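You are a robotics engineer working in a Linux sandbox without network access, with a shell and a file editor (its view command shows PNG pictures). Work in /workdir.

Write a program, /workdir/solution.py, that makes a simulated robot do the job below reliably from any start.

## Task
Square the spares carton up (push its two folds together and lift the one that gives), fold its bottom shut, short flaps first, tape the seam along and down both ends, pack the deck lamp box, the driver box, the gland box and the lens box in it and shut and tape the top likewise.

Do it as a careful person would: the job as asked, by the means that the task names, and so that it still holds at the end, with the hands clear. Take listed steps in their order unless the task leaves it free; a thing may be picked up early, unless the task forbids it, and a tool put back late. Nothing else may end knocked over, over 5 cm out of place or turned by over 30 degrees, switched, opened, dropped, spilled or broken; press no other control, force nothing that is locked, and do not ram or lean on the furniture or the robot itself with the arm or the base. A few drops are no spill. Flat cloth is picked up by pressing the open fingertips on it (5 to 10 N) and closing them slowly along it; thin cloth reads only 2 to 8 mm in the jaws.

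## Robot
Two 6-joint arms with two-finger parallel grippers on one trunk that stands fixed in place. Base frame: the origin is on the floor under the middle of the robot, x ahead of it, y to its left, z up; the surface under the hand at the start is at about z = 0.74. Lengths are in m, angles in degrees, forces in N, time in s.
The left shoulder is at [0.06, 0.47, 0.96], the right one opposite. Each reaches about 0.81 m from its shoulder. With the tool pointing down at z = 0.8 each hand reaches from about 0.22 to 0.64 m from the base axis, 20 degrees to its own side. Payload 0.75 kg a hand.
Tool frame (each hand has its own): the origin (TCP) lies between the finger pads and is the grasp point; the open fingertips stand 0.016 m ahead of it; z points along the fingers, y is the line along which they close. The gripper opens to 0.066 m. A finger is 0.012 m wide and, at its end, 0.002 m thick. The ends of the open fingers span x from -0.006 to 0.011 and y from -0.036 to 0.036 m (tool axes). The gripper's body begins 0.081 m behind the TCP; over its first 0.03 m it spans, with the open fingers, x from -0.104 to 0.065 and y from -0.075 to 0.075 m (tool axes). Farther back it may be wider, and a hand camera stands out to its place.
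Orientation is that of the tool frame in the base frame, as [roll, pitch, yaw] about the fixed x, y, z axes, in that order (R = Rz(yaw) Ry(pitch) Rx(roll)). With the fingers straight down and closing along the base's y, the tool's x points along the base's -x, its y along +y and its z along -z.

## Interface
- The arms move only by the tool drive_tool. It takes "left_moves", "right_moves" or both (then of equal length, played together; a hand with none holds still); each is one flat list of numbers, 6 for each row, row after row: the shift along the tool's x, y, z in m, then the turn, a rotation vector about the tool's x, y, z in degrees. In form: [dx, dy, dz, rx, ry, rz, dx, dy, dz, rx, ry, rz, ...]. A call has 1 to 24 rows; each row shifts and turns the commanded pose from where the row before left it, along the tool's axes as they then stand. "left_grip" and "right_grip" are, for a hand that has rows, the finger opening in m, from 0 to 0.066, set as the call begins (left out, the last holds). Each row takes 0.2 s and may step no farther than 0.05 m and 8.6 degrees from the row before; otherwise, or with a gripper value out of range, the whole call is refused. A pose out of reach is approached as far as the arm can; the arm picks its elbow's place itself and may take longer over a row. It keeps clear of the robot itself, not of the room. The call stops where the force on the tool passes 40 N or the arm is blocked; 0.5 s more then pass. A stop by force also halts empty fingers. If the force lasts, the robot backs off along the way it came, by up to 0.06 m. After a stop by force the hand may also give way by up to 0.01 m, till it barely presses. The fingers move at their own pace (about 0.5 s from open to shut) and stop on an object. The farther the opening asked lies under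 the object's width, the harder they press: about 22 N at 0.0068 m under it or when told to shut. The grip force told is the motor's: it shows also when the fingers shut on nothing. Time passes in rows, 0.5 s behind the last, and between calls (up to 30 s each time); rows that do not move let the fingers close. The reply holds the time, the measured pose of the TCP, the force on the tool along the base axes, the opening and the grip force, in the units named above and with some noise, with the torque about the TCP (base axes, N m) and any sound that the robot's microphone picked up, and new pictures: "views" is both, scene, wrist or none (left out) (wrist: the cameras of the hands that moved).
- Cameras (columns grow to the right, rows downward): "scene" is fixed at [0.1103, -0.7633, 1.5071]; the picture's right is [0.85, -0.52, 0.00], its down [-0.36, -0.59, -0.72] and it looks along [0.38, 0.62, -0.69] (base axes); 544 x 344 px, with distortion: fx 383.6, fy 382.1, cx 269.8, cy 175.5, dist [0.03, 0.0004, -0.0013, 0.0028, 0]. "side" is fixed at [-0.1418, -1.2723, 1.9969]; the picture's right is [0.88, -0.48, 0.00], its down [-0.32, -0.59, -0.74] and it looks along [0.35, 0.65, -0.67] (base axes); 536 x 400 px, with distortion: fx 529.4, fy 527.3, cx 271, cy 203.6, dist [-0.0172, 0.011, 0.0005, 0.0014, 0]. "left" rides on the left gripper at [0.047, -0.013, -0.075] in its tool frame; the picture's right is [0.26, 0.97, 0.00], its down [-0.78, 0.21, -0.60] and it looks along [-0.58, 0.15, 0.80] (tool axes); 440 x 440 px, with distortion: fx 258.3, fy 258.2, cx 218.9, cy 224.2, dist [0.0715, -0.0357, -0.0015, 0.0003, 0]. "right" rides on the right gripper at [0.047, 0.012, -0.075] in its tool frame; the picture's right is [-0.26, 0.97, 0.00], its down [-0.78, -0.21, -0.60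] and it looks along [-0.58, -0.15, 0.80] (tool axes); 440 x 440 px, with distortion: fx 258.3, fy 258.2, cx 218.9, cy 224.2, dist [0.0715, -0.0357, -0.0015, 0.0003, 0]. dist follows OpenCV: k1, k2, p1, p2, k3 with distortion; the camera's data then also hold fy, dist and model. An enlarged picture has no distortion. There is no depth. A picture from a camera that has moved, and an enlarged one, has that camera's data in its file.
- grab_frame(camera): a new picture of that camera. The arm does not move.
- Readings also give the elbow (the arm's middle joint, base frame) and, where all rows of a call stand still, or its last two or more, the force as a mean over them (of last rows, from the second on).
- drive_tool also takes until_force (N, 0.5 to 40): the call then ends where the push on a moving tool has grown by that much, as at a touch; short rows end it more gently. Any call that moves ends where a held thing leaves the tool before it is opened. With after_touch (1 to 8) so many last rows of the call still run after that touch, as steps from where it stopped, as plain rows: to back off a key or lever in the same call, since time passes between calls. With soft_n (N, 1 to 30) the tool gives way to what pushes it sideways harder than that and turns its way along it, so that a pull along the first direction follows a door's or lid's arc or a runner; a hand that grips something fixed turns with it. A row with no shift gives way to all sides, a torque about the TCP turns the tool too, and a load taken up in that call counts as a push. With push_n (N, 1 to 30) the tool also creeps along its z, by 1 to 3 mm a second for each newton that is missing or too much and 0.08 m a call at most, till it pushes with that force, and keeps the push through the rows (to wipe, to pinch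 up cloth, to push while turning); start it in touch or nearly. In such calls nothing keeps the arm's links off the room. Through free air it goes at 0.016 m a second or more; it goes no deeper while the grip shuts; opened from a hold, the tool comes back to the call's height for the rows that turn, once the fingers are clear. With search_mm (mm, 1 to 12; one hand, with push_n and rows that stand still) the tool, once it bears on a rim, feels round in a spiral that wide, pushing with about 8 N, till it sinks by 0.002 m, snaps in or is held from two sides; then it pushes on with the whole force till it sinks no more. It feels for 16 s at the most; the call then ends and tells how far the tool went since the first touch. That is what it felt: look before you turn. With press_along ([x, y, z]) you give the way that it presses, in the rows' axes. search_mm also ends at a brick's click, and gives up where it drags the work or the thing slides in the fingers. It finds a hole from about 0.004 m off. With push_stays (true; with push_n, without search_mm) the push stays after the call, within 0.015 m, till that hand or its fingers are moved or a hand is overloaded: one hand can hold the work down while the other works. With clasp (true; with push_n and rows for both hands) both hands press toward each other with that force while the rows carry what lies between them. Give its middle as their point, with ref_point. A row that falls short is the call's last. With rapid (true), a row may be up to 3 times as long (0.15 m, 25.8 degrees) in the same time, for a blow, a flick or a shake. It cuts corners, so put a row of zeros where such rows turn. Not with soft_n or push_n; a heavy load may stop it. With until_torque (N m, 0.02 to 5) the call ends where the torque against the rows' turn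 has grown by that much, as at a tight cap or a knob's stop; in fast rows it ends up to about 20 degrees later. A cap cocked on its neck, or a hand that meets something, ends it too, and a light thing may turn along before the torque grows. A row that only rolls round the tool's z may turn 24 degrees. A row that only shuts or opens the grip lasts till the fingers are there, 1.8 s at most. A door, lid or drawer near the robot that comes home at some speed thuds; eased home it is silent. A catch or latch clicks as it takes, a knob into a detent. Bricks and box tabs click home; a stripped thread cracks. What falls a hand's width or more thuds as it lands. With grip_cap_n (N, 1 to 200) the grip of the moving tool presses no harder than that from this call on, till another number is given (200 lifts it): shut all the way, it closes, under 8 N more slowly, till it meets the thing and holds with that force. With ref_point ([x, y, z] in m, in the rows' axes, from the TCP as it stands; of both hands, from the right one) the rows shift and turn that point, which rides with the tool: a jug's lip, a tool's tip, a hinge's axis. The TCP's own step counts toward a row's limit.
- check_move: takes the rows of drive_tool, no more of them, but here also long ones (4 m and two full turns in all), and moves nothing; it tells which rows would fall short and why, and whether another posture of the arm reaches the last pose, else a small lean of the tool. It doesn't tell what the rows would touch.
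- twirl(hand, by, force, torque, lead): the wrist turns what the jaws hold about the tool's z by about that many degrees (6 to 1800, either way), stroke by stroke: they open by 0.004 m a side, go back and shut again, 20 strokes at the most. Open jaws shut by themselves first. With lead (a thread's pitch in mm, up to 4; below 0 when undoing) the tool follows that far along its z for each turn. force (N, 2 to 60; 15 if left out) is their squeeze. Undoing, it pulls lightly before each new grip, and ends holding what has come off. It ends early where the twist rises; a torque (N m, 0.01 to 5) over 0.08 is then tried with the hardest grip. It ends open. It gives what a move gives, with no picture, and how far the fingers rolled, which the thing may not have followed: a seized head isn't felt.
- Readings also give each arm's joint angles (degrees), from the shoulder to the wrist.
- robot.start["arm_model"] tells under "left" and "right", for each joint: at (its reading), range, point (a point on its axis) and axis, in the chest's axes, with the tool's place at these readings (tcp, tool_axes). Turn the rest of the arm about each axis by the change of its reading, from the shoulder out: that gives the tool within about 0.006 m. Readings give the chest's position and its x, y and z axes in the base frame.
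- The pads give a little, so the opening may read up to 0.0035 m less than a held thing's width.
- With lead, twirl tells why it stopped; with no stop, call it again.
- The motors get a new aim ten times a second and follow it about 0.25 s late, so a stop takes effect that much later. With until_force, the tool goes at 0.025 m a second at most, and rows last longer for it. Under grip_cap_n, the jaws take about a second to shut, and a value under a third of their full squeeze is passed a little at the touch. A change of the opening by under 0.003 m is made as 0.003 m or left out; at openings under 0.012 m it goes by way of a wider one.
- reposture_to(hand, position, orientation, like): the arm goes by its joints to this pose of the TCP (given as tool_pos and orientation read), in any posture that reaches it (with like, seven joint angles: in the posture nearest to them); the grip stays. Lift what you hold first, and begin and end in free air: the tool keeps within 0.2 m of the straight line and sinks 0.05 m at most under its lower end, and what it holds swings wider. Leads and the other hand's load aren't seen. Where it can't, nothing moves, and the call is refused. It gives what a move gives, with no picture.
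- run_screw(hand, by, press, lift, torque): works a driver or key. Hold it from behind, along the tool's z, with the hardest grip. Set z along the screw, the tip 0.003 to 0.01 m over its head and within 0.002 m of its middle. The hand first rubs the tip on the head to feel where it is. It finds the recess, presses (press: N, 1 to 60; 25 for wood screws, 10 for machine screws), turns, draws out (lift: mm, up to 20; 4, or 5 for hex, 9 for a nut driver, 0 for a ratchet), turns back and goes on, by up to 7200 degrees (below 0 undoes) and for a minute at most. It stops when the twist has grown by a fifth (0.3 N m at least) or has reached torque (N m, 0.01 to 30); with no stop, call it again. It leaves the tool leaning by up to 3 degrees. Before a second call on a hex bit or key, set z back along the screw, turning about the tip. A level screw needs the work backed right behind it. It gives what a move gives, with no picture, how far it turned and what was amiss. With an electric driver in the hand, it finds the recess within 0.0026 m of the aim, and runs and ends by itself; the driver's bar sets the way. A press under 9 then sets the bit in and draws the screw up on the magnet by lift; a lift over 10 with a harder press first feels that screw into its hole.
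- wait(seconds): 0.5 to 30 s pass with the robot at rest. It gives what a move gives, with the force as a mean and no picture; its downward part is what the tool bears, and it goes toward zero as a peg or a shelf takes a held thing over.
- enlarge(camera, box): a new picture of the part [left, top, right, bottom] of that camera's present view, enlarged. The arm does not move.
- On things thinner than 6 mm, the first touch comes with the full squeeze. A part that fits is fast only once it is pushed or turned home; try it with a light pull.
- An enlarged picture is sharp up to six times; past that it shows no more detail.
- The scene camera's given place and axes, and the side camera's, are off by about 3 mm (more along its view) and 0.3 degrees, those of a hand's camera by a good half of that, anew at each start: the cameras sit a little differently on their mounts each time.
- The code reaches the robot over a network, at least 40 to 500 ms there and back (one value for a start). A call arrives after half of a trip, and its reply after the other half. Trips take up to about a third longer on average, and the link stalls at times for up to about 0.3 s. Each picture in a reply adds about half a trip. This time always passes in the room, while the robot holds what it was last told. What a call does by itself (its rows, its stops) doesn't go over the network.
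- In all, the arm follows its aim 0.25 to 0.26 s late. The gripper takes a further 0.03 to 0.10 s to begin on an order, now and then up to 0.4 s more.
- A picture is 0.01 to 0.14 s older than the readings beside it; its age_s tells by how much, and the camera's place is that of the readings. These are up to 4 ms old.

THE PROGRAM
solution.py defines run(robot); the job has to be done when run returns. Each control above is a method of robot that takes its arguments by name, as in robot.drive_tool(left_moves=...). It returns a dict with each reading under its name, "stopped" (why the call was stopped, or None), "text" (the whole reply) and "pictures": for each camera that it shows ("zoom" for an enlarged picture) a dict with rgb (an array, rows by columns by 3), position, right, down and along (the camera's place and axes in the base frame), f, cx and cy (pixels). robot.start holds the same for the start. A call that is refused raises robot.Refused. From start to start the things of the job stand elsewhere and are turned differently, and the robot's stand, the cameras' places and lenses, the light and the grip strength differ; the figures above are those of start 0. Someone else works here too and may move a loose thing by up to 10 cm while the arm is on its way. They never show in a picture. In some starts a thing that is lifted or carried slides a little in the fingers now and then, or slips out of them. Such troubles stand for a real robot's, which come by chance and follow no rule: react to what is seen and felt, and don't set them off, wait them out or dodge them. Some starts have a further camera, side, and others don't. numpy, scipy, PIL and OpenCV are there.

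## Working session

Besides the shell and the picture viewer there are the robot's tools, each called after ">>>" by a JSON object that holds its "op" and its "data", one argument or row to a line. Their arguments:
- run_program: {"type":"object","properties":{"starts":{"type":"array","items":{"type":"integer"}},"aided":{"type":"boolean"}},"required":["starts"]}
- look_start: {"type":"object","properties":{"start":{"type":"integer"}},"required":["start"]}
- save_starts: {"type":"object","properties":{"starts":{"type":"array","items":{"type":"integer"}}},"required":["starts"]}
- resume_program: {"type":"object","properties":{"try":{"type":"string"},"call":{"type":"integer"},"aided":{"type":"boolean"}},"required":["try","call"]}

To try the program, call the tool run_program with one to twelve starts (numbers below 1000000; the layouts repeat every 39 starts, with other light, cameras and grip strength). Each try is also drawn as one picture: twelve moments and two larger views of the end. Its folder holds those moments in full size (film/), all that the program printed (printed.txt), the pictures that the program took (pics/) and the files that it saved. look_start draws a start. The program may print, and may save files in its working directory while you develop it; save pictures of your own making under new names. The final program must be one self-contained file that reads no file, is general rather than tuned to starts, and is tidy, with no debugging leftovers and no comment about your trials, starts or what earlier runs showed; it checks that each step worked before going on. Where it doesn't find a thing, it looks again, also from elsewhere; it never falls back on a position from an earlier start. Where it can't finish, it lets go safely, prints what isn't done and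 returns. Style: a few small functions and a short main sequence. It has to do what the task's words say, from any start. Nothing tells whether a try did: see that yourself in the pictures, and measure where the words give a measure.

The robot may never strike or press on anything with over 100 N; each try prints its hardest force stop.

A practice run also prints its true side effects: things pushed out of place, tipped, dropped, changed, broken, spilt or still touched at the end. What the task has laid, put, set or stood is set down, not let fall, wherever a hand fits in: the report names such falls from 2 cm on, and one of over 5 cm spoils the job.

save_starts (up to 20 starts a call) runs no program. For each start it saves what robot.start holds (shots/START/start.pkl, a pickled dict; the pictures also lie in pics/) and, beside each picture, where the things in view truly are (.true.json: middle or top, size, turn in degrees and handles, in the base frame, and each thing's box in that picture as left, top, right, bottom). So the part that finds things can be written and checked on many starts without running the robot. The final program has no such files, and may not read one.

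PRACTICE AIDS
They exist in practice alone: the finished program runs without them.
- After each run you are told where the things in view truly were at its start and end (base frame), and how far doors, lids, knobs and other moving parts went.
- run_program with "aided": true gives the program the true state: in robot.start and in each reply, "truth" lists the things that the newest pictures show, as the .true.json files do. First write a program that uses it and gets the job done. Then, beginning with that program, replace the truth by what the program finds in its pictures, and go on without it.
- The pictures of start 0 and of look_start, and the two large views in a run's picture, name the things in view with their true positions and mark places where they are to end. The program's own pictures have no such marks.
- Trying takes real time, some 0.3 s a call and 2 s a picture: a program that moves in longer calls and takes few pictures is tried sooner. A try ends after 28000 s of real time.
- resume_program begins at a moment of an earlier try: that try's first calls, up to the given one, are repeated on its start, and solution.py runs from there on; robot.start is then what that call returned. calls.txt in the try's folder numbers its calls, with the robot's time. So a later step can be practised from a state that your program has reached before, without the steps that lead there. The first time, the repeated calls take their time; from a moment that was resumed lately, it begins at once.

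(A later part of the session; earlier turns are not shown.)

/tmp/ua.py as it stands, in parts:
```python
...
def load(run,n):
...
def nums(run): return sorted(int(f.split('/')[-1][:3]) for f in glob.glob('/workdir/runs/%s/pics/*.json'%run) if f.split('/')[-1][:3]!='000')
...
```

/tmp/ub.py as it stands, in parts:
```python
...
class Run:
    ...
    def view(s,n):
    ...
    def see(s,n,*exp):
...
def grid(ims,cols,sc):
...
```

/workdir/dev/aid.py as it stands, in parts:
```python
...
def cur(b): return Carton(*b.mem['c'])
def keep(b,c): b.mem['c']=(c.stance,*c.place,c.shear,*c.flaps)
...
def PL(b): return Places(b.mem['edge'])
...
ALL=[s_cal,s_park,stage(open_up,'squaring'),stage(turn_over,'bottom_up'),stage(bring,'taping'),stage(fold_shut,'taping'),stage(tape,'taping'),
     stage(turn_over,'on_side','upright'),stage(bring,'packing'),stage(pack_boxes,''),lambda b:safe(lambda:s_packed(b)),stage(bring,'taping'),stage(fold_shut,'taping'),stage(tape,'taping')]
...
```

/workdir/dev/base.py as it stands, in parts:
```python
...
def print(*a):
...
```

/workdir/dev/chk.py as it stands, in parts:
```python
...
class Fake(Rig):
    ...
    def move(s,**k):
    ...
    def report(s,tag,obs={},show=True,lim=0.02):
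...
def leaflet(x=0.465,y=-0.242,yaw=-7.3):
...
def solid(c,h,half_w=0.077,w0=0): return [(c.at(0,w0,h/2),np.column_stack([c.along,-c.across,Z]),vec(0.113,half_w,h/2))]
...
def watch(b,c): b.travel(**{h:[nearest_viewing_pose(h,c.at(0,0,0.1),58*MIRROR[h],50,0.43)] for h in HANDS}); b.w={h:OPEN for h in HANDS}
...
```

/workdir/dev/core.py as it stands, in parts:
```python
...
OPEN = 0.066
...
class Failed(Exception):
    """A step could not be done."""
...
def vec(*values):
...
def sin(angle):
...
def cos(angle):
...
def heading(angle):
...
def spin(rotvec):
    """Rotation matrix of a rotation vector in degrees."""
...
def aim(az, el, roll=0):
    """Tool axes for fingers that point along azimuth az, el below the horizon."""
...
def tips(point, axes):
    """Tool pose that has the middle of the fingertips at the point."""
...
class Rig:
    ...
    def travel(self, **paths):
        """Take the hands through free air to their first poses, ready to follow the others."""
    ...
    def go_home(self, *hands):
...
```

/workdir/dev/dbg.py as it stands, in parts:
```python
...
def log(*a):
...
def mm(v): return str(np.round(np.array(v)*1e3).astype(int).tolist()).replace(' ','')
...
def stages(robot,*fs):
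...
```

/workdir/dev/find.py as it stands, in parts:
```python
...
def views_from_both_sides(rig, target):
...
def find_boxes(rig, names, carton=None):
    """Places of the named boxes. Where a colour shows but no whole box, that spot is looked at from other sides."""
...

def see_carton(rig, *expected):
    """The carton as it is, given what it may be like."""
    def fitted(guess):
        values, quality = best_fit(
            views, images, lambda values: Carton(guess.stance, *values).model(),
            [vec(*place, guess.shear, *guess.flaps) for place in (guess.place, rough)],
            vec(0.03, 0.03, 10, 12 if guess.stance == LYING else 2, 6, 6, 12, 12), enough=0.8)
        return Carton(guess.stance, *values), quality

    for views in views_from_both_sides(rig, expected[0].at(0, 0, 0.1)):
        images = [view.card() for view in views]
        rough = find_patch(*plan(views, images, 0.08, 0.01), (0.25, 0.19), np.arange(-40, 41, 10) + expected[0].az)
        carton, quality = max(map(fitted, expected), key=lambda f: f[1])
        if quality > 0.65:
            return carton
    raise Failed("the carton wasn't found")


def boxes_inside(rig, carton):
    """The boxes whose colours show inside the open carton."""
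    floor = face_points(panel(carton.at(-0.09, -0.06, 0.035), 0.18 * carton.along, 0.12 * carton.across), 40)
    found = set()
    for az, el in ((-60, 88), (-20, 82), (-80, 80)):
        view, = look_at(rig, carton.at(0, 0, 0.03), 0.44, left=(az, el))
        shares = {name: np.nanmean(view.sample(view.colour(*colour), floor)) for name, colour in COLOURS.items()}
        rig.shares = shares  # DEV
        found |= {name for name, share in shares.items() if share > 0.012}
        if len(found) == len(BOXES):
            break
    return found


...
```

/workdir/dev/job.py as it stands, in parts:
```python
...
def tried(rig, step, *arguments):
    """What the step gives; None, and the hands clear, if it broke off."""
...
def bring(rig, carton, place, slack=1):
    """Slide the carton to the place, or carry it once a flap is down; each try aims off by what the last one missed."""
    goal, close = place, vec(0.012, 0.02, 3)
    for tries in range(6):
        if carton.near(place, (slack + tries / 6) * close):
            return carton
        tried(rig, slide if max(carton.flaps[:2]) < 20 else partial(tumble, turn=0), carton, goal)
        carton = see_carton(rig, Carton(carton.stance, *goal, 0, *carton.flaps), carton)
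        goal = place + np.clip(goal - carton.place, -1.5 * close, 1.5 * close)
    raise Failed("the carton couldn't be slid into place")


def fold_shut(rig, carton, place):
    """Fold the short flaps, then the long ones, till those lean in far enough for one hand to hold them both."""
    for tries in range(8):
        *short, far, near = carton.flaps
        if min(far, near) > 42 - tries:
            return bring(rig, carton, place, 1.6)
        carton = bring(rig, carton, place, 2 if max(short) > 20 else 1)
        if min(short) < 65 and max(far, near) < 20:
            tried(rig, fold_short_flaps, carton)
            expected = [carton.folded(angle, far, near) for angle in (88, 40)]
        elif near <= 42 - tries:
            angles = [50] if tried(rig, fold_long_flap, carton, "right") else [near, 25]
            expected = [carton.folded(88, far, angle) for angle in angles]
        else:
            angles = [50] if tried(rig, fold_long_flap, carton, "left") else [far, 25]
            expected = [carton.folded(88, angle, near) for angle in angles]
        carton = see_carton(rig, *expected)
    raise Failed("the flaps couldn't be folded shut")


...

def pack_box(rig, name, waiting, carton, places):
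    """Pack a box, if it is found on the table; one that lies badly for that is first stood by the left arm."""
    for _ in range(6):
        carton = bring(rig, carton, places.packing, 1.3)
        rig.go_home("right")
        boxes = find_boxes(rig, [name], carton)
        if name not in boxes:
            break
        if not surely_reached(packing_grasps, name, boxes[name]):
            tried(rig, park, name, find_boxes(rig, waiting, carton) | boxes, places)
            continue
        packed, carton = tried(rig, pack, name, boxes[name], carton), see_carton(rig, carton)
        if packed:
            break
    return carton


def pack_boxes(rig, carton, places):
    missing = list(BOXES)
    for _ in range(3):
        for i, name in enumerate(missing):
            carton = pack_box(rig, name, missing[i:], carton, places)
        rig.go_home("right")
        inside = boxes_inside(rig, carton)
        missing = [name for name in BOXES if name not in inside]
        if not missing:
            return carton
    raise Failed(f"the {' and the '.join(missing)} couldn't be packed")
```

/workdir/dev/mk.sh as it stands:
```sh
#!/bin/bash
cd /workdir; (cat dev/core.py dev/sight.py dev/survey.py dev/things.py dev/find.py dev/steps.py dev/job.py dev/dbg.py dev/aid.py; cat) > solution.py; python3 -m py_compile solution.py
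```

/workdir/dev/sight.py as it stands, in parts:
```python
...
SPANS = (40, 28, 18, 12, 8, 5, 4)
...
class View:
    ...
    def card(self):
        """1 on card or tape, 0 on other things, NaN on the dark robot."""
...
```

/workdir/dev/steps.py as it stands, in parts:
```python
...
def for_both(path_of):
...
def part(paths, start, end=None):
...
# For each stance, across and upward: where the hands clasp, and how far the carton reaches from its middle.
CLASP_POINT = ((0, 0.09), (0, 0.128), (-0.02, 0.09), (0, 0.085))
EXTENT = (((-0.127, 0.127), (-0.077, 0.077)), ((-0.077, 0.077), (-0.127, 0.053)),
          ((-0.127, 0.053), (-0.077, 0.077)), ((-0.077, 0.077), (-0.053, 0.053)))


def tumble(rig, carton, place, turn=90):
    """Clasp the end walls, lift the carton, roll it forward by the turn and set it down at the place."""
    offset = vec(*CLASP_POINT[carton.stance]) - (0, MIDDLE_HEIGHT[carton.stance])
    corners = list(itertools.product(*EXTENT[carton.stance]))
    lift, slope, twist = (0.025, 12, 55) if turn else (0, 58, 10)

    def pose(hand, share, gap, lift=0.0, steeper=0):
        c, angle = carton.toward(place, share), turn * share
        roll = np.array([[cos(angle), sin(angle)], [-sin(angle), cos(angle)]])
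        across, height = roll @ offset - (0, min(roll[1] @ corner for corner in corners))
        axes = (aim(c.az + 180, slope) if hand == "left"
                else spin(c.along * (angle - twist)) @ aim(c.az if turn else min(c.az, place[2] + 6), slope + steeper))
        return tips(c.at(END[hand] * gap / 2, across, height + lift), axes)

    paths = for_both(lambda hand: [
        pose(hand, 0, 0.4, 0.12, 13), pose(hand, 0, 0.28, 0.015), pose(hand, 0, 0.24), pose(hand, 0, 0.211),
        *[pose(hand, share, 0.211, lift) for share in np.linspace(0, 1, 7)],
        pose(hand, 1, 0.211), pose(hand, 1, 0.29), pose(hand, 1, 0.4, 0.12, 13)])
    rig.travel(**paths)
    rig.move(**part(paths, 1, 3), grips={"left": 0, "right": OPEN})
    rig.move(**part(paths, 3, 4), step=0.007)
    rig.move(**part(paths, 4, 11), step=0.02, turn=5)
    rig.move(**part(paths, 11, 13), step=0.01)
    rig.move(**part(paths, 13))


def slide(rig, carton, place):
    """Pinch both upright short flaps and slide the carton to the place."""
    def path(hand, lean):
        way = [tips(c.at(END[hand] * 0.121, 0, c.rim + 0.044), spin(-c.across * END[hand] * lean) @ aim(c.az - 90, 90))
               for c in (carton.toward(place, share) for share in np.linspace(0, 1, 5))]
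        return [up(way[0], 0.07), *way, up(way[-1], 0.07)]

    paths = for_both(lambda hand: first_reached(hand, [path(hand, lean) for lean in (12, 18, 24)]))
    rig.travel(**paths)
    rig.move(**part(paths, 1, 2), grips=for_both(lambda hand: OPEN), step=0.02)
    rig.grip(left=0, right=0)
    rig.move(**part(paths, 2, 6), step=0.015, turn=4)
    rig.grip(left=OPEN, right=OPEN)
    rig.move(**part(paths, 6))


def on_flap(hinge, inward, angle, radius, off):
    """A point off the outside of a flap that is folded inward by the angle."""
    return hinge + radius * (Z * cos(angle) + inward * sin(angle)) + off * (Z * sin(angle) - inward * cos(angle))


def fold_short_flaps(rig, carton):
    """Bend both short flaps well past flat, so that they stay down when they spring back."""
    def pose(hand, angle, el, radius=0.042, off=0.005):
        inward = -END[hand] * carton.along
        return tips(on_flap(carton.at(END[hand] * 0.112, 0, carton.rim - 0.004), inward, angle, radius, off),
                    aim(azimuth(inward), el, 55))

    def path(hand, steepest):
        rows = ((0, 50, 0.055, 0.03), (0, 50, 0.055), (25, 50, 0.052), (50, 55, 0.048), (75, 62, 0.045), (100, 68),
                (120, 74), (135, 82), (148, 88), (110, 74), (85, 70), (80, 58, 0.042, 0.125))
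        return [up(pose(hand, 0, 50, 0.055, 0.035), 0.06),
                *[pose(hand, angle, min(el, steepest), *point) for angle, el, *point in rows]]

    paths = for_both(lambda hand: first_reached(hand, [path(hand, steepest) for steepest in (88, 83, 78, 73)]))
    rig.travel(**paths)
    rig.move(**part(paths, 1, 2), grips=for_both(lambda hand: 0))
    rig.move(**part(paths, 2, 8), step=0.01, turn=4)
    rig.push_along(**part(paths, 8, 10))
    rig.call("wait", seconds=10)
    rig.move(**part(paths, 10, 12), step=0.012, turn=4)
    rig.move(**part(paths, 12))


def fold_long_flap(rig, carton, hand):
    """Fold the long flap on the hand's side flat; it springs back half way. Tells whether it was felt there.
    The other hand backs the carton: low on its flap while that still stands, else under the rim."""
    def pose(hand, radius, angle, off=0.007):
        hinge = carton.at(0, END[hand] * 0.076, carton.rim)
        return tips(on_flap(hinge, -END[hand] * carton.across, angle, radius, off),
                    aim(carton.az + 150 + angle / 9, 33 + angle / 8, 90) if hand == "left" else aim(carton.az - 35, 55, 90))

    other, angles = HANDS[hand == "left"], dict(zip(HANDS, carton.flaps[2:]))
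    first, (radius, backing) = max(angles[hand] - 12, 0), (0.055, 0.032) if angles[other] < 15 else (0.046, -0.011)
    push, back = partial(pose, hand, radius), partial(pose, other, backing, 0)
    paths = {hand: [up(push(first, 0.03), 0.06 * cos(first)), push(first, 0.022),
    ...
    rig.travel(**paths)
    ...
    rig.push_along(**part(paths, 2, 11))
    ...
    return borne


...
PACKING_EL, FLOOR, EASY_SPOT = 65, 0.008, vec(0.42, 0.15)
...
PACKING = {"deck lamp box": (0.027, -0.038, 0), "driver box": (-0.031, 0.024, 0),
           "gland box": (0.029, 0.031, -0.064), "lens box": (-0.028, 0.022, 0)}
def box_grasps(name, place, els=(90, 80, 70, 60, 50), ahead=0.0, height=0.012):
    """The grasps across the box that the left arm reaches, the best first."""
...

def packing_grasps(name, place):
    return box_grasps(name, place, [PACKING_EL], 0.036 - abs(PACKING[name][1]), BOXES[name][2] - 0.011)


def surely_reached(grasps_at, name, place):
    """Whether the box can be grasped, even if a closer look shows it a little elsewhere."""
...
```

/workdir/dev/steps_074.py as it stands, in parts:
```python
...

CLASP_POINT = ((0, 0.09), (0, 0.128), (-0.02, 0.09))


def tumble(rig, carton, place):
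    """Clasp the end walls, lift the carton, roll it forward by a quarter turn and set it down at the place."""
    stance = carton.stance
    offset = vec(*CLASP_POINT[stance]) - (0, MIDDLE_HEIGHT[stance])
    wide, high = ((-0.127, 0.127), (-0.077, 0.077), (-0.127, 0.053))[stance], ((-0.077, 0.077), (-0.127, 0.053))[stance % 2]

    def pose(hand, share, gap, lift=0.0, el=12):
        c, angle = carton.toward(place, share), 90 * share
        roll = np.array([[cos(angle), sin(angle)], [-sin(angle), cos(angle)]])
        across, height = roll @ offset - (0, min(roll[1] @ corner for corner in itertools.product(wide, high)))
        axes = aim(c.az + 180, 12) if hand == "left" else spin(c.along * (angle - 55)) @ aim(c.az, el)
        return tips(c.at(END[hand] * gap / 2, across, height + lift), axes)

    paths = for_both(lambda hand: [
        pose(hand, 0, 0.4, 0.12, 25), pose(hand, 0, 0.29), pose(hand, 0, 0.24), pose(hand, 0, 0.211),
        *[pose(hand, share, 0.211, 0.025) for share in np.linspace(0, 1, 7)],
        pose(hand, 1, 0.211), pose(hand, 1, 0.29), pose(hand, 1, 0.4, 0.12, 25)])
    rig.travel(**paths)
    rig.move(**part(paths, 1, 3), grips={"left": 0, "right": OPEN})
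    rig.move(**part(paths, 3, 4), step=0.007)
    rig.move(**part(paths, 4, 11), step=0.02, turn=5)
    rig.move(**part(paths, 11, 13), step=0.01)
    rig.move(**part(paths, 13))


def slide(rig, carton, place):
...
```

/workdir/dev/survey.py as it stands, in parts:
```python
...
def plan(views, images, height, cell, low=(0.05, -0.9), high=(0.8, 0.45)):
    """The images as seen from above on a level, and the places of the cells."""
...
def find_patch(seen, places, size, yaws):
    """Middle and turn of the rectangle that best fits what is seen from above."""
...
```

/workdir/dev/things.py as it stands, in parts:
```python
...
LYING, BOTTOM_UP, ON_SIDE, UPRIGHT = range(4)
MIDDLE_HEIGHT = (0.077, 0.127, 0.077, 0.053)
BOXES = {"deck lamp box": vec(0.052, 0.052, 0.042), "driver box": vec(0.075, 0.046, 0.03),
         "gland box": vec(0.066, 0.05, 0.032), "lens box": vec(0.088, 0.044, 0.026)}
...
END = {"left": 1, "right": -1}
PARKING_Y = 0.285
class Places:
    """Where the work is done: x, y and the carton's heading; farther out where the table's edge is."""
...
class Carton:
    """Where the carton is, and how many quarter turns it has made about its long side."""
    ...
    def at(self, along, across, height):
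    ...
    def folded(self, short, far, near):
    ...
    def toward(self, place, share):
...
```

```bash
cd /workdir/dev; python3 - <<'E'
s=open('find.py').read()
a=s.index('def see_carton'); b=s.index('def boxes_inside')
s=s[:a]+'''def see_carton(rig, *expected):
    """The carton as it is, given what it may be like, the likeliest first. Its flaps are freed last."""
    def fitted(guess):
        def model(values):
            return Carton(guess.stance, *values).model()

        spread = vec(0.03, 0.03, 10, 12 if guess.stance == LYING else 2, 0.3, 0.3, 0.3, 0.3)
        values, _ = best_fit(views, images, model, [vec(*place, guess.shear, *guess.flaps) for place in (guess.place, rough)],
                             spread, SPANS[:-1], 0.75)
        values, quality = best_fit(views, images, model, [values], vec(*spread[:4], 6, 6, 12, 12), SPANS[-3:])
        return Carton(guess.stance, *values), quality

    for views in views_from_both_sides(rig, expected[0].at(0, 0, 0.1)):
        images = [view.card() for view in views]
        rough = find_patch(*plan(views, images, 0.08, 0.01), (0.25, 0.19), np.arange(-40, 41, 10) + expected[0].az)
        carton, quality = max(enumerate(map(fitted, expected)), key=lambda f: f[1][1] - 0.02 * f[0])[1]
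        if quality > 0.65:
            return carton
    raise Failed("the carton wasn't found")


'''+s[b:]
open('find.py','w').write(s)
E
cat > /tmp/u9.py <<'E'
exec(open('/tmp/ub.py').read())
import time
_bf=best_fit; Q=[0]
def best_fit(*a,**k):
    r=_bf(*a,**k); Q[0]=r[1]; return r
def test(s,e,cases):
    r=Run('093_start%d'%s)
    for st,n,hyps in cases:
        o=[]
        for h in hyps:
            try: c=r.see(n,Carton(st,*Places(e).taping).folded(*h)); o.append('%s q%.2f %s'%(h,Q[0],np.round(c.flaps).astype(int)))
            except Failed: o.append('%s q%.2f none'%(h,Q[0]))
        print(s,n,' | '.join(o),flush=True)
S=[(88,0,0),(40,0,0),(0,0,0)]; A=[(88,0,50),(88,0,25),(88,0,0)]; B=[(88,50,52),(88,25,52),(88,0,52)]; T=[(88,90,90),(88,48,48)]
if sys.argv[1]=='a':
    test(1040,0.17,[(1,171,S),(1,189,S),(1,245,S)]); test(1036,0.3,[(1,159,S),(1,174,S)]); test(1014,0.25,[(1,208,S),(1,233,A),(1,255,A),(1,377,B)])
    test(1021,0.25,[(3,507,S),(3,540,A+[(88,25,25)])])
else:
    test(1032,0.17,[(1,185,S),(1,210,A),(1,240,B),(1,313,T),(3,457,S),(3,480,A),(3,509,B),(3,582,T)]); test(1027,0.3,[(1,213,S),(1,235,A),(1,262,B),(3,481,S),(3,504,A),(3,530,B)])
E
(python3 /tmp/u9.py a > /tmp/a.txt 2>&1 &) ; time python3 /tmp/u9.py b > /tmp/b.txt 2>&1; cat /tmp/a.txt /tmp/b.txt | cut -c1-230
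```

```text
cal [ 0.28  -0.209  4.529] 12 [-1.822 -0.209 -0.03   3.999  0.361  1.241  0.001 -0.003  0.002  0.002  0.001 -0.001] [-1.439  0.132 -0.268  1.404 -0.499  1.401 -0.001  0.003 -0.    -0.002  0.001  0.   ]
1040 171 (88, 0, 0) q0.75 [88 88  0  0] | (40, 0, 0) q0.79 [43 40  0  0] | (0, 0, 0) q0.85 [ 3  2 -1  0]
1040 189 (88, 0, 0) q0.77 [88 88 -1  0] | (40, 0, 0) q0.81 [43 41  0  0] | (0, 0, 0) q0.76 [2 4 0 0]
1040 245 (88, 0, 0) q0.77 [88 88 -1  0] | (40, 0, 0) q0.80 [42 40  0  0] | (0, 0, 0) q0.76 [3 4 0 0]
cal [ 0.434 -0.07  11.079] 12 [-0.892  0.277  0.127  2.068  0.089 -2.033  0.003 -0.001  0.001  0.002  0.    -0.001] [ 0.558  0.402 -0.279 -1.77  -1.39   0.055 -0.003  0.001  0.002  0.001  0.001 -0.002]
1036 159 (88, 0, 0) q0.81 [88 88 -1  1] | (40, 0, 0) q0.83 [43 40 -1  1] | (0, 0, 0) q0.87 [ 1  4 -1  0]
1036 174 (88, 0, 0) q0.87 [88 88 -2 -1] | (40, 0, 0) q0.91 [41 47 -1  0] | (0, 0, 0) q0.81 [ 0  1 -1  1]
cal [  0.44   -0.236 -10.061] 12 [-0.068  0.006 -0.266  1.513 -3.496 -2.732 -0.    -0.001  0.001 -0.001  0.001  0.   ] [-0.097  0.062 -0.037 -1.028 -0.839  1.146 -0.     0.001 -0.    -0.     0.    -0.   ]
1014 208 (88, 0, 0) q0.88 [88 88 -3 -2] | (40, 0, 0) q0.81 [45 34  0 -1] | (0, 0, 0) q0.77 [-1  3 -1 -1]
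1014 233 (88, 0, 50) q0.88 [88 88  0 53] | (88, 0, 25) q0.85 [88 88  0 32] | (88, 0, 0) q0.77 [88 88  0 10]
1014 255 (88, 0, 50) q0.89 [88 88  0 53] | (88, 0, 25) q0.85 [88 88  0 30] | (88, 0, 0) q0.78 [88 88  0 10]
1014 377 (88, 50, 52) q0.93 [87 88 51 53] | (88, 25, 52) q0.82 [88 88 16 53] | (88, 0, 52) q0.71 [88 88 -8 53]
1021 507 (88, 0, 0) q0.95 [88 88 -3 -1] | (40, 0, 0) q0.89 [40 40 -1  0] | (0, 0, 0) q0.80 [0 2 0 0]
cal [ 0.27  -0.23   1.511] 12 [-0.6   -0.149  0.081  3.184  1.066  0.209  0.002  0.001  0.002  0.004 -0.002 -0.001] [ 0.26  -0.524 -0.208 -2.171  1.325 -0.973 -0.002 -0.001 -0.006  0.003  0.001  0.002]
1032 185 (88, 0, 0) q0.85 [88 88 -2 -1] | (40, 0, 0) q0.79 [47 35  0  0] | (0, 0, 0) q0.73 [ 0  5  0 -1]
1032 210 (88, 0, 50) q0.90 [88 88  0 51] | (88, 0, 25) q0.84 [88 88  1 24] | (88, 0, 0) q0.85 [88 88  0  7]
1032 240 (88, 50, 52) q0.89 [88 88 48 50] | (88, 25, 52) q0.78 [88 88 25 51] | (88, 0, 52) q0.73 [88 88 -1 51]
1032 313 (88, 90, 90) q0.84 [88 88 90 90] | (88, 48, 48) q0.85 [88 88 48 42]
1032 457 (88, 0, 0) q0.93 [88 88 -1  0] | (40, 0, 0) q0.88 [40 40  0  1] | (0, 0, 0) q0.77 [0 0 1 0]
1032 480 (88, 0, 50) q0.92 [88 88  0 52] | (88, 0, 25) q0.92 [88 88  0 51] | (88, 0, 0) q0.84 [88 88  0  5]
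1032 509 (88, 50, 52) q0.94 [88 88 55 55] | (88, 25, 52) q0.82 [88 88 22 55] | (88, 0, 52) q0.71 [ 88  88 -12  54]
1032 582 (88, 90, 90) q0.91 [88 88 90 90] | (88, 48, 48) q0.87 [88 88 50 81]
cal [  0.449  -0.173 -15.076] 12 [-0.648  0.008 -0.231  3.033  0.906 -6.478 -0.     0.001 -0.003  0.002  0.001  0.001] [-0.939 -0.308  0.3    0.557  2.282 -1.827  0.001 -0.    -0.003 -0.001  0.     0.002]
1027 213 (88, 0, 0) q0.91 [88 88 -2 -2] | (40, 0, 0) q0.91 [42 43 -1 -1] | (0, 0, 0) q0.82 [-1  3 -1 -1]
1027 235 (88, 0, 50) q0.87 [88 88  0 53] | (88, 0, 25) q0.87 [88 88  0 52] | (88, 0, 0) q0.84 [88 88 -1 15]
1027 262 (88, 50, 52) q0.89 [87 88 52 54] | (88, 25, 52) q0.77 [88 88 34 55] | (88, 0, 52) q0.78 [88 88 15 55]
1027 481 (88, 0, 0) q0.93 [88 88 -2 -1] | (40, 0, 0) q0.89 [40 40 -1  1] | (0, 0, 0) q0.81 [ 1  1 -1  1]
1027 504 (88, 0, 50) q0.97 [88 88  0 54] | (88, 0, 25) q0.97 [88 88  0 53] | (88, 0, 0) q0.90 [88 88  0 11]
1027 530 (88, 50, 52) q0.94 [88 88 55 55] | (88, 25, 52) q0.83 [88 88 28 55] | (88, 0, 52) q0.84 [88 88 12 55]
real	0m28.178s
user	0m27.663s
sys	0m0.163s
```

```bash
cd /workdir/runs; tail -1 /tmp/a.txt | cut -c1-250; for d in 07[5-9]_* 08*_* 09*_*; do f=$d/printed.txt; [ -f $f ] || continue; n=$(grep -c "left hand): the held thing left" $f); [ $n -gt 0 ] && { echo "== $d"; grep -B3 -A7 "left hand): the held thing left" $f | grep -E "^ >#|box#|CLEAR" | cut -c1-100 | awk '/CLEAR/{c=1; print prev; next} /^ >#/{prev=$0} /box#/{ if(!c) last=$0; else if(k++<3) {if(k==1) print last; print} }'; }; done 2>/dev/null | head -90
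```

```text
1021 540 (88, 0, 50) q0.92 [88 88 19 15] | (88, 0, 25) q0.94 [88 88 19 14] | (88, 0, 0) q0.91 [88 88 19 -1] | (88, 25, 25) q0.93 [88 88 19 14]
== 075_start14
== 078_start13
== 078_start42
== 082_start135
== 093_start1021
== 093_start1050
```

```bash
cd /workdir/runs; for d in 07[2-9]_* 08*_* 09[0-2]_*; do f=$d/printed.txt; [ -f $f ] || continue; python3 - $f <<'E'
import sys,re
L=open(sys.argv[1]).read().splitlines()
for i,l in enumerate(L):
    if 'held thing left' in l and ('CLEAR' in l or 'Broke' not in l):
        prev=[x for x in L[:i] if x.startswith(' >#')]
        if not prev or not re.search('park|pack',prev[-1]): continue
        name=re.search(r'(deck|driv|glan|lens)',prev[-1]); 
        if not name: continue
        k=name.group(1); a=[x for x in L[:i] if 'box#' in x and k in x][-1]; b=[x for x in L[i:] if 'box#' in x and k in x and 'NONE' not in x][:1]
        print(sys.argv[1][:12],prev[-1].split()[2],k,a.split(k)[1][:24],'->',b and b[0].split(k)[1][:50])
E
done; grep -l "held thing left" */printed.txt | wc -l; ls -d *_start* | wc -l
```

```text
17
156
```

```bash
cd /workdir/runs; grep -l -i "left the tool" */printed.txt | tr '\n' ' '; echo; grep -h -i -B1 "CLEAR" 082_*/printed.txt | cut -c1-130 | head -40
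```

```text
074_start17/printed.txt 074_start26/printed.txt 075_start14/printed.txt 076_start14/printed.txt 078_start0/printed.txt 078_start13/printed.txt 078_start14/printed.txt 078_start42/printed.txt 078_start45/printed.txt 080_start0/printed.txt 081_start13/printed.txt 081_start20/printed.txt 082_start134/printed.txt 082_start135/printed.txt 093_start1021/printed.txt 093_start1025/printed.txt 093_start1050/printed.txt 
```

```bash
cd /workdir/runs; for d in 075_start14 078_start13 078_start42 082_start135; do echo "== $d"; grep -i -B2 -A4 "left hand): the held" $d/printed.txt | cut -c1-150; done; grep -c "" 082_start135/printed.txt
```

```text
== 075_start14
Broke off: the fingers missed the gland box.
Broke off: a move was cut short (stopped in row 3 (left hand): the held thing left the tool; the commanded pose is now the measured one).
== 078_start13
Broke off: a move was cut short (stopped in row 10 (right hand): the held thing left the tool; the commanded pose is now the measured one).
Broke off: a move was cut short (stopped in row 6 (left hand): the held thing left the tool; the commanded pose is now the measured one).
== 078_start42
Broke off: a move was cut short (stopped in row 3 (left hand): the held thing left the tool; the commanded pose is now the measured one).
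Broke off: a thing is no longer where it was seen.
Broke off: a thing is no longer where it was seen.
Broke off: a thing is no longer where it was seen.
Broke off: a thing is no longer where it was seen.
--
Broke off: a thing is no longer where it was seen.
Broke off: a thing is no longer where it was seen.
Broke off: a move was cut short (stopped in row 7 (left hand): the held thing left the tool; the commanded pose is now the measured one).
Broke off: a thing is no longer where it was seen.
Broke off: a thing is no longer where it was seen.
Broke off: a thing is no longer where it was seen.
== 082_start135
Broke off: a move was cut short (stopped in row 3 (left hand): the held thing left the tool; the commanded pose is now the measured one).
Broke off: the fingers missed the deck lamp box.
2
```

```bash
cd /workdir/dev; python3 - <<'E'
s=open('steps.py').read()
a=s.index('def tumble'); b=s.index('def slide')
s=s[:a]+'''def tumble(rig, carton, place):
    """Clasp the end walls, lift the carton, roll it forward by a quarter turn and set it down at the place."""
    offset = vec(*CLASP_POINT[carton.stance]) - (0, MIDDLE_HEIGHT[carton.stance])
    corners = list(itertools.product(*EXTENT[carton.stance]))

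    def pose(hand, share, gap, lift=0.0, steeper=0):
        c, angle = carton.toward(place, share), 90 * share
        roll = np.array([[cos(angle), sin(angle)], [-sin(angle), cos(angle)]])
        across, height = roll @ offset - (0, min(roll[1] @ corner for corner in corners))
        axes = aim(c.az + 180, 12) if hand == "left" else spin(c.along * (angle - 55)) @ aim(c.az, 12 + steeper)
        return tips(c.at(END[hand] * gap / 2, across, height + lift), axes)

    paths = for_both(lambda hand: [
        pose(hand, 0, 0.4, 0.12, 13), pose(hand, 0, 0.28, 0.015), pose(hand, 0, 0.24), pose(hand, 0, 0.211),
        *[pose(hand, share, 0.211, 0.025) for share in np.linspace(0, 1, 7)],
        pose(hand, 1, 0.211), pose(hand, 1, 0.29), pose(hand, 1, 0.4, 0.12, 13)])
    rig.travel(**paths)
    rig.move(**part(paths, 1, 3), grips={"left": 0, "right": OPEN})
    rig.move(**part(paths, 3, 4), step=0.007)
    rig.move(**part(paths, 4, 11), step=0.02, turn=5)
    rig.move(**part(paths, 11, 13), step=0.01)
    rig.move(**part(paths, 13))


'''+s[b:]
s=s.replace('''CLASP_POINT = ((0, 0.09), (0, 0.128), (-0.02, 0.09), (0, 0.085))
EXTENT = (((-0.127, 0.127), (-0.077, 0.077)), ((-0.077, 0.077), (-0.127, 0.053)),
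          ((-0.127, 0.053), (-0.077, 0.077)), ((-0.077, 0.077), (-0.053, 0.053)))''','''CLASP_POINT = ((0, 0.09), (0, 0.128), (-0.02, 0.09))
EXTENT = (((-0.127, 0.127), (-0.077, 0.077)), ((-0.077, 0.077), (-0.127, 0.053)), ((-0.127, 0.053), (-0.077, 0.077)))''')
s=s.replace('''def on_flap(''','''def slide_by_corners(rig, carton, place):
    """Set the open fingers astride two opposite corners and slide the carton to the place."""
    def pose(hand, share, gap=0.0, lift=0.0):
        c, end = carton.toward(place, share), END[hand]
        corner = c.at(end * 0.1145, end * 0.0775, c.rim - 0.045 + lift)
        return tips(corner + end * (gap * heading(c.az - 45) - OPEN / 2 * heading(c.az - 60)), aim(c.az + 60 + 90 * end, 41))

    paths = for_both(lambda hand: [pose(hand, 0, 0.03, 0.14), pose(hand, 0, 0.025),
                                   *[pose(hand, share) for share in np.linspace(0, 1, 5)],
                                   pose(hand, 1, 0.025), pose(hand, 1, 0.03, 0.14)])
    rig.travel(**paths)
    rig.move(**part(paths, 1, 2), grips=for_both(lambda hand: OPEN), step=0.025)
    rig.move(**part(paths, 2, 8), step=0.008, turn=3)
    rig.move(**part(paths, 8))


def on_flap(''')
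s=s.replace('''    rig.move(**part(paths, 10, 12), step=0.012, turn=4)
    rig.move(**part(paths, 12))
''','''    rig.move(**part(paths, 10, 12), step=0.012, turn=4)
    rig.move(**part(paths, 12))
    return True
''')
s=s.replace('''    The other hand backs the carton: low on its flap while that still stands, else under the rim."""''','''    The other hand backs the carton under the rim; an empty one, lest it tip, low on its flap while that stands."""''')
s=s.replace('''    first, (radius, backing) = max(angles[hand] - 12, 0), (0.055, 0.032) if angles[other] < 15 else (0.046, -0.011)
''','''    radius, backing = (0.055, 0.032) if angles[other] < 12 and carton.stance == BOTTOM_UP else (0.046, -0.011)
    first = max(angles[hand] - 12, 0)
''')
s=s.replace('''def packing_grasps(name, place):
    return box_grasps(name, place, [PACKING_EL], 0.036 - abs(PACKING[name][1]), BOXES[name][2] - 0.011)
''','''def packing_grasps(name, place):
    """The grasps for packing; none where the hand would come too near the carton."""
    els = [PACKING_EL] if place[1] > PARKING_Y - 0.05 else []
    return box_grasps(name, place, els, 0.036 - abs(PACKING[name][1]), BOXES[name][2] - 0.011)
''')
open('steps.py','w').write(s)
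s=open('find.py').read()
s=s.replace('f[1][1] - 0.02 * f[0]','f[1][1] - 0.03 * f[0]')
open('find.py','w').write(s)
s=open('job.py').read()
s=s.replace('''"""Slide the carton to the place, or carry it once a flap is down; each try aims off by what the last one missed."""''','''"""Slide the carton to the place; each try aims off by what the last one missed."""''')
s=s.replace("else partial(tumble, turn=0), carton","else slide_by_corners, carton")
s=s.replace('''            tried(rig, fold_short_flaps, carton)
            expected = [carton.folded(angle, far, near) for angle in (88, 40)]
''','''            angles = (88, 0) if tried(rig, fold_short_flaps, carton) else (40, 0)
            expected = [carton.folded(angle, far, near) for angle in angles]
''')
s=s.replace('[50] if tried(rig, fold_long_flap, carton, "right") else [near, 25]','(50, near) if tried(rig, fold_long_flap, carton, "right") else (near, 25, 50)')
s=s.replace('[50] if tried(rig, fold_long_flap, carton, "left") else [far, 25]','(50, far) if tried(rig, fold_long_flap, carton, "left") else (far, 25, 50)')
a=s.index('def pack_box('); b=s.index('def pack_boxes')
s=s[:a]+'''def pack_box(rig, name, waiting, carton, places):
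    """Pack a box, if it is found on the table. One that lies badly for that is first stood by the left arm,
    and one that was missed twice is drawn clear of its neighbours, with the carton out of the way."""
    misses = 0
    for _ in range(9):
        rig.go_home("right")
        place = find_boxes(rig, [name], carton).get(name)
        if place is None:
            break
        ready = misses < 2 and surely_reached(packing_grasps, name, place)
        carton = bring(rig, carton, *((places.packing, 1.3) if ready else (places.taping, 2)))
        rig.go_home("right")
        if ready:
            packed, carton = tried(rig, pack, name, place, carton), see_carton(rig, carton)
            if packed:
                break
        elif misses < 2:
            tried(rig, park, name, {name: place} | find_boxes(rig, waiting, carton), places)
        else:
            tried(rig, drag_box, name, place)
        misses = misses + 1 if ready else 0
    return carton


'''+s[b:]
open('job.py','w').write(s)
E
cat > /tmp/c18.py <<'E'
exec(open('/workdir/dev/chk.py').read())
for e in (0.17,0.3):
  for d in ((0,0,0),(0.015,0,0),(-0.015,0,0),(0,0.03,0),(0,-0.03,0),(0,0,5),(0,0,-5)):
    P=Places(e); c=Carton(3,*P.taping+d,0,88,88,0,0); b=Fake(); watch(b,c); b.S=[]; b.notes=[]; b.k=0
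    fold_long_flap(b,c,'right'); R=np.column_stack([c.along,-c.across,Z])
    b.report('near',{'far':[(c.at(0,0.078,c.rim+0.038),R,vec(0.113,0.002,0.038))],'body':solid(c,c.rim),**({'leaf':leaflet()} if e<0.2 else {})},lim=0.015)
E
python3 /tmp/c18.py | cut -c1-200; cat mk.sh; cat l.sh; cat dbg.py | head -60
```

```text
near       t30 Ltip-far -1@4; Ltip-body -1@4; Lhand-far -2@3; Lhand-body 12@4; Rtip-body -1@12 jump l k1 [ -22.   28.    2. -128. -153.   -4.]
near       t30 l joint 14@3; Ltip-far -1@4; Ltip-body -1@4; Lhand-far -2@3; Lhand-body 12@4; Rtip-body -1@12 jump l k1 [ -21.   29.   -0. -130. -156.   -1.]
near       t30 Ltip-far -1@4; Ltip-body -1@4; Lhand-far -2@3; Lhand-body 12@4; Rtip-body -1@12 jump l k1 [ -23.   27.    5. -127. -150.   -8.]
near       t30 Ltip-far -1@4; Ltip-body -1@4; Lhand-far -2@3; Lhand-body 12@4; Rtip-body -1@12 jump l k1 [ -23.   30.    1. -125. -150.   -9.]
near       t30 l joint 11@3; Ltip-far -1@4; Ltip-body -1@4; Lhand-far -2@3; Lhand-body 12@4; Rtip-body -1@12 jump l k1 [ -21.   26.    3. -133. -158.    1.]
near       t30 Ltip-far -1@4; Ltip-body -1@4; Lhand-far -2@3; Lhand-body 12@4; Rtip-body -1@12 jump l k1 [ -21.   23.   11. -125. -146.   -6.]
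near       t30 l joint 12@3; Ltip-far -1@4; Ltip-body -1@4; Lhand-far -2@3; Lhand-body 12@4; Rtip-body -1@12 jump l k1 [ -23.   33.   -8. -131. -160.   -2.]
near       t30 Ltip-far -1@4; Ltip-body -1@4; Lhand-far -2@3; Lhand-body 12@4; Rtip-body -1@12 jump l k1 [ -19.   24.   10. -126. -149.    4.]
near       t30 Ltip-far -1@4; Ltip-body -1@4; Lhand-far -2@3; Lhand-body 12@4; Rtip-body -1@12 jump l k1 [ -18.   24.    8. -128. -152.    7.]
near       t30 Ltip-far -1@4; Ltip-body -1@4; Lhand-far -2@3; Lhand-body 12@4; Rtip-body -1@12 jump l k1 [ -19.   23.   11. -124. -146.    0.]
near       t30 Ltip-far -1@4; Ltip-body -1@4; Lhand-far -2@3; Lhand-body 12@4; Rtip-body -1@12 jump l k1 [ -19.   26.    8. -122. -147.    0.]
near       t30 l joint 15@3; Ltip-far -1@4; Ltip-body -1@4; Lhand-far -2@3; Lhand-body 12@4; Rtip-body -1@12 jump l k1 [ -18.   21.   13. -131. -153.    8.]
near       t29 Ltip-far -1@4; Ltip-body -1@4; Lhand-far -2@3; Lhand-body 12@4; Rtip-body -1@12 jump l k1 [ -17.   20.   17. -123. -142.    2.]
near       t30 l joint 15@3; Ltip-far -1@4; Ltip-body -1@4; Lhand-far -2@3; Lhand-body 12@4; Rtip-body -1@12 jump l k1 [ -19.   28.    1. -129. -156.    5.]
#!/bin/bash
cd /workdir; (cat dev/core.py dev/sight.py dev/survey.py dev/things.py dev/find.py dev/steps.py dev/job.py dev/dbg.py dev/aid.py; cat) > solution.py; python3 -m py_compile solution.py
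#!/bin/bash
# l.sh run start [from-pattern]
f=/workdir/runs/$1_start$2/log.txt; sed -n "/${3:-==}/,\$p" $f | grep -v "heard: rip" | awk '/box#/{ if ($0 ~ /NONE/ || $0 !~ /q0\.[89]|q1\./ || $0 ~ /err \[-?[0-9][0-9][0-9]?,-?[0-9][0-9]/) print; next} {print}' | sed 's/File "solution.py", line [0-9]*, in //g; s/(the readings are.*one//; s/the commanded pose is now the measured one//' | cut -c1-230


# ---- DEV
import glob, json, pickle, copy, os, sys, traceback
np.set_printoptions(precision=3,suppress=True,linewidth=170)
_log=open('log.txt','w')
def log(*a):
    _log.write(' '.join(str(x) for x in a)+'\n'); _log.flush()
def truth(r):
    return {t['name'].replace('spares carton ',''):t for t in r.get('truth',[])}
def state(r):
    T=truth(r); o=[]
    for k,v in sorted(T.items()):
        if 'now' in v and abs(v['now'])>2 and k!='back wall' and not (k=='left wall' and 'right wall' in T): o.append('%s %.0f'%(''.join(w[0] for w in k.split()),v['now']))
    c=T.get('spares carton')
    return '| '+' '.join(o)+(' c%s y%d t%d'%(str(c['centre']).replace(' ',''),c['yaw'],c['tilt']) if c else '')
def mm(v): return str(np.round(np.array(v)*1e3).astype(int).tolist()).replace(' ','')
class Dev(Rig):
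    quiet=True; tag=''
    def __init__(s,robot):
        super().__init__(robot); s.hist=[]; s.T={}; s.mem={}; s.n=0; s.used=[]
        r=s.reading
        if r['t']>0:
            best=None
            for f in sorted(glob.glob('../*/hist.pkl'))[::-1][:60]:
                for e in pickle.load(open(f,'rb')):
                    d=abs(e['t']-r['t'])*0.01+sum(np.abs(np.array(r[h+'_tool_pos'])-e[h]).sum() for h in HANDS)
                    if best is None or d<=best[0]+1e-9 and (f==best[2] or d<best[0]-1e-9): best=(d,e,f)
            e=best[1]; log('resumed %.4f'%best[0],best[2],'call',e['n']); s.mem=e['mem']; s.T=e['T']; s.n=e['n']
            for h in HANDS: s.arms[h].__dict__.update(e['arms'][h])
        s.note()
    def note(s):
        r=s.reading; s.T.update(truth(r))
        s.hist.append(copy.deepcopy(dict(t=r['t'],n=s.n,left=r['left_tool_pos'],right=r['right_tool_pos'],used=s.used,q={h:np.delete(r[h+'_joint angles'],2) for h in HANDS},F={h:r[h+'_ft_force']+r[h+'_ft_torque'] for h in HANDS},arms={h:s.arms[h].__dict__ for h in HANDS},mem=s.mem,T=s.T)))
    def flush(s): pickle.dump(s.hist,open('hist.pkl','wb'))
    def call(s,name,**k):
        try: r=super().call(name,**k)
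        except s.robot.Refused as e: 'no way' in str(e) or log('   ! refused',str(e)[:160]); raise
        s.n+=1; s.T.update(truth(r))
        for l in r['text'].split('\n'):
            if 'reach' in l or 'sound' in l or 'hear' in l and l.replace('rip','').replace('snap','').strip(' ,')!='heard:': log('   ! #%d'%s.n,l[:150])
        if name=='wait': s.note()
        return r
    def tell(s,hands,what=''):
        r=s.reading; s.used=list(hands); s.note()
        if not s.quiet or r['stopped']: log('#%d%s'%(s.n,what),*['%s%s e%s F%s%s'%(h[0].upper(),mm(s.at(h)[0]),mm(s.at(h)[0]-s.goal(h)[0]),mm(s.force(h)/1e3),'' if s.width(h)>0.065 else ' w%.0f'%(s.width(h)*1e3)) for h in hands],(r['stopped'] or '')[:170],state(r))
    def move(s,**k):
        for h in HANDS:
            if h in k:
                m=leeway(h,[s.goal(h)]+(k[h] if isinstance(k[h],list) else [k[h]]),s.arms[h].q)
                if m<2: log('   ! leeway',h,m)
        try: super().move(**k)
        finally: s.tell([h for h in HANDS if h in k])
    def swing(s,hand,q):
        try: super().swing(hand,q)
        finally:
            if s.hist[-1]['n']!=s.n: s.tell([hand],' jump')
        d=joints_in(s.reading,hand)+s.arms[hand].errors[:6]-q
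        if np.abs(d).max()>5: log('   ! swing off',d.round())
    def look(s,camera):
```

```bash
cd /workdir/dev; cat > /tmp/inj.py <<'E'
def s_inj1(b):
    c=cur(b); tried(b,fold_short_flaps,c); c=see_carton(b,c.folded(88,0,0),c.folded(0,0,0)); g=PL(b).taping+(0.045,0.02,-8); log('  goal',mm(g[:2]),g[2],'back',mm(PL(b).taping[:2]),PL(b).taping[2])
    tried(b,slide_by_corners,c,g); keep(b,see_carton(b,Carton(c.stance,*g,0,*c.flaps),c))
def s_inj2(b):
    c=cur(b); g=PL(b).taping+(0.06,0.03,8); log('  goal',mm(g[:2]),g[2])
    tried(b,slide_by_corners,c,g); keep(b,bring(b,see_carton(b,Carton(c.stance,*g,0,*c.flaps),c),PL(b).taping,1.6))
_pack=pack; CNT=[0]
def pack(rig,name,place,carton):
    if name=='gland box' and CNT[0]<2: CNT[0]+=1; return None
    return _pack(rig,name,place,carton)
def run(robot): stages(robot,*ALL[:5],s_inj1,*ALL[5:13],s_inj2,ALL[13])
E
./mk.sh < /tmp/inj.py; sed -n 60,100p dbg.py
```

```text
    def look(s,camera):
        r=s.robot.grab_frame(camera=camera); s.T.update(truth(r)); s.n+=1
        v=q=None
        if camera in HANDS: q=joints_in(s.reading,camera); v=View(r['pictures'][camera],camera,q,s.arms[camera].casts); v.correct(s.arms[camera].errors)
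        pickle.dump(dict(cam=camera,pic=r['pictures'][camera],q=q,errors=None if q is None else s.arms[camera].errors,T=s.T,n=s.n,mem=s.mem,tag=s.tag,hands={h:s.at(h) for h in HANDS}),open('look%03d.pkl'%s.n,'wb'))
        return v
    def sv(s,n,r,c='zoom'):
        p=r['pictures'][c]
        cv2.imwrite(n+'.png', p['rgb'][:,:,::-1])
        json.dump({k:(v.tolist() if hasattr(v,'tolist') else v) for k,v in p.items() if k!='rgb'},open(n+'.json','w'))
    def snap(s,n,cam):
        r=s.robot.grab_frame(camera=cam); s.n+=1; s.sv(n,r,cam); s.T.update(truth(r)); return r
    def zoom(s,n,cam,P,half=0.2):
        c=s.mem.get(cam) if cam in ('scene','side') else None
        if c is None:
            c=s.robot.grab_frame(camera=cam)['pictures'][cam]; s.n+=1
            if cam in ('scene','side'): s.mem[cam]={**c,'rgb':np.zeros(c['rgb'].shape[:2]+(0,))}
        d=np.array(P,float)-c['position']; z=d@c['along']
        u,v=c['cx']+c['f']*(d@c['right'])/z, c['cy']+c['f']*(d@c['down'])/z
        H,W=c['rgb'].shape[:2]; half=min(half*c['f']/norm(d),W/2); hh=half*H/W
        u=min(max(u,half),W-half); v=min(max(v,hh),H-hh)
        r=s.robot.enlarge(camera=cam,box=[int(u-half),int(v-hh),int(u+half),int(v+hh)]); s.n+=1; s.sv(n,r); s.T.update(truth(r)); return r
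def stages(robot,*fs):
    b=RIG[0]=Dev(robot)
    try:
        for f in fs:
            b.tag=f.__name__; log('==',f.__name__,'after call',b.n,'t',b.reading['t']); f(b); b.note(); b.flush()
    except Exception: log(*[l.strip()[:110] for l in traceback.format_exc().split('\n') if l[:4]!='    '][2:])
    b.flush()
```

```bash
cd /workdir; cat > /tmp/ut.py <<'E'
exec(open('/tmp/ub.py').read())
# tape sheet: for each run the two check pictures of bottom and top (last checks), cropped round the carton
def checks(run):
    N=nums(run); P=[n for n in N if n+1 in N and n-3 in N and n-2 in N and n-1 not in N and n>200]; return P
ims=[]
for run in sys.argv[2:]:
    run='%s_start%s'%(sys.argv[1],run); P=checks(run); print(run,P)
    for n in (P[:1]+P[-1:]):
        for k in (n,n+1):
            v,d=load(run,k); im=np.ascontiguousarray(d['rgb'][:,:,::-1]); x=110 if k==n else 130
            im=im[140:340,x-10:x+210].copy(); cv2.putText(im,'%s/%d'%(run[9:],k),(3,14),0,0.45,(0,255,255),1); ims.append(im)
grid(ims,8,1)
E
python3 /tmp/ut.py 093 1032 1027 1031 1043 1018 1025
```

```text
093_start1032 [316, 585]
093_start1027 [342, 618]
093_start1031 [335, 597]
093_start1043 [332, 604]
093_start1018 [343, 612]
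093_start1025 [339, 644, 721]
```

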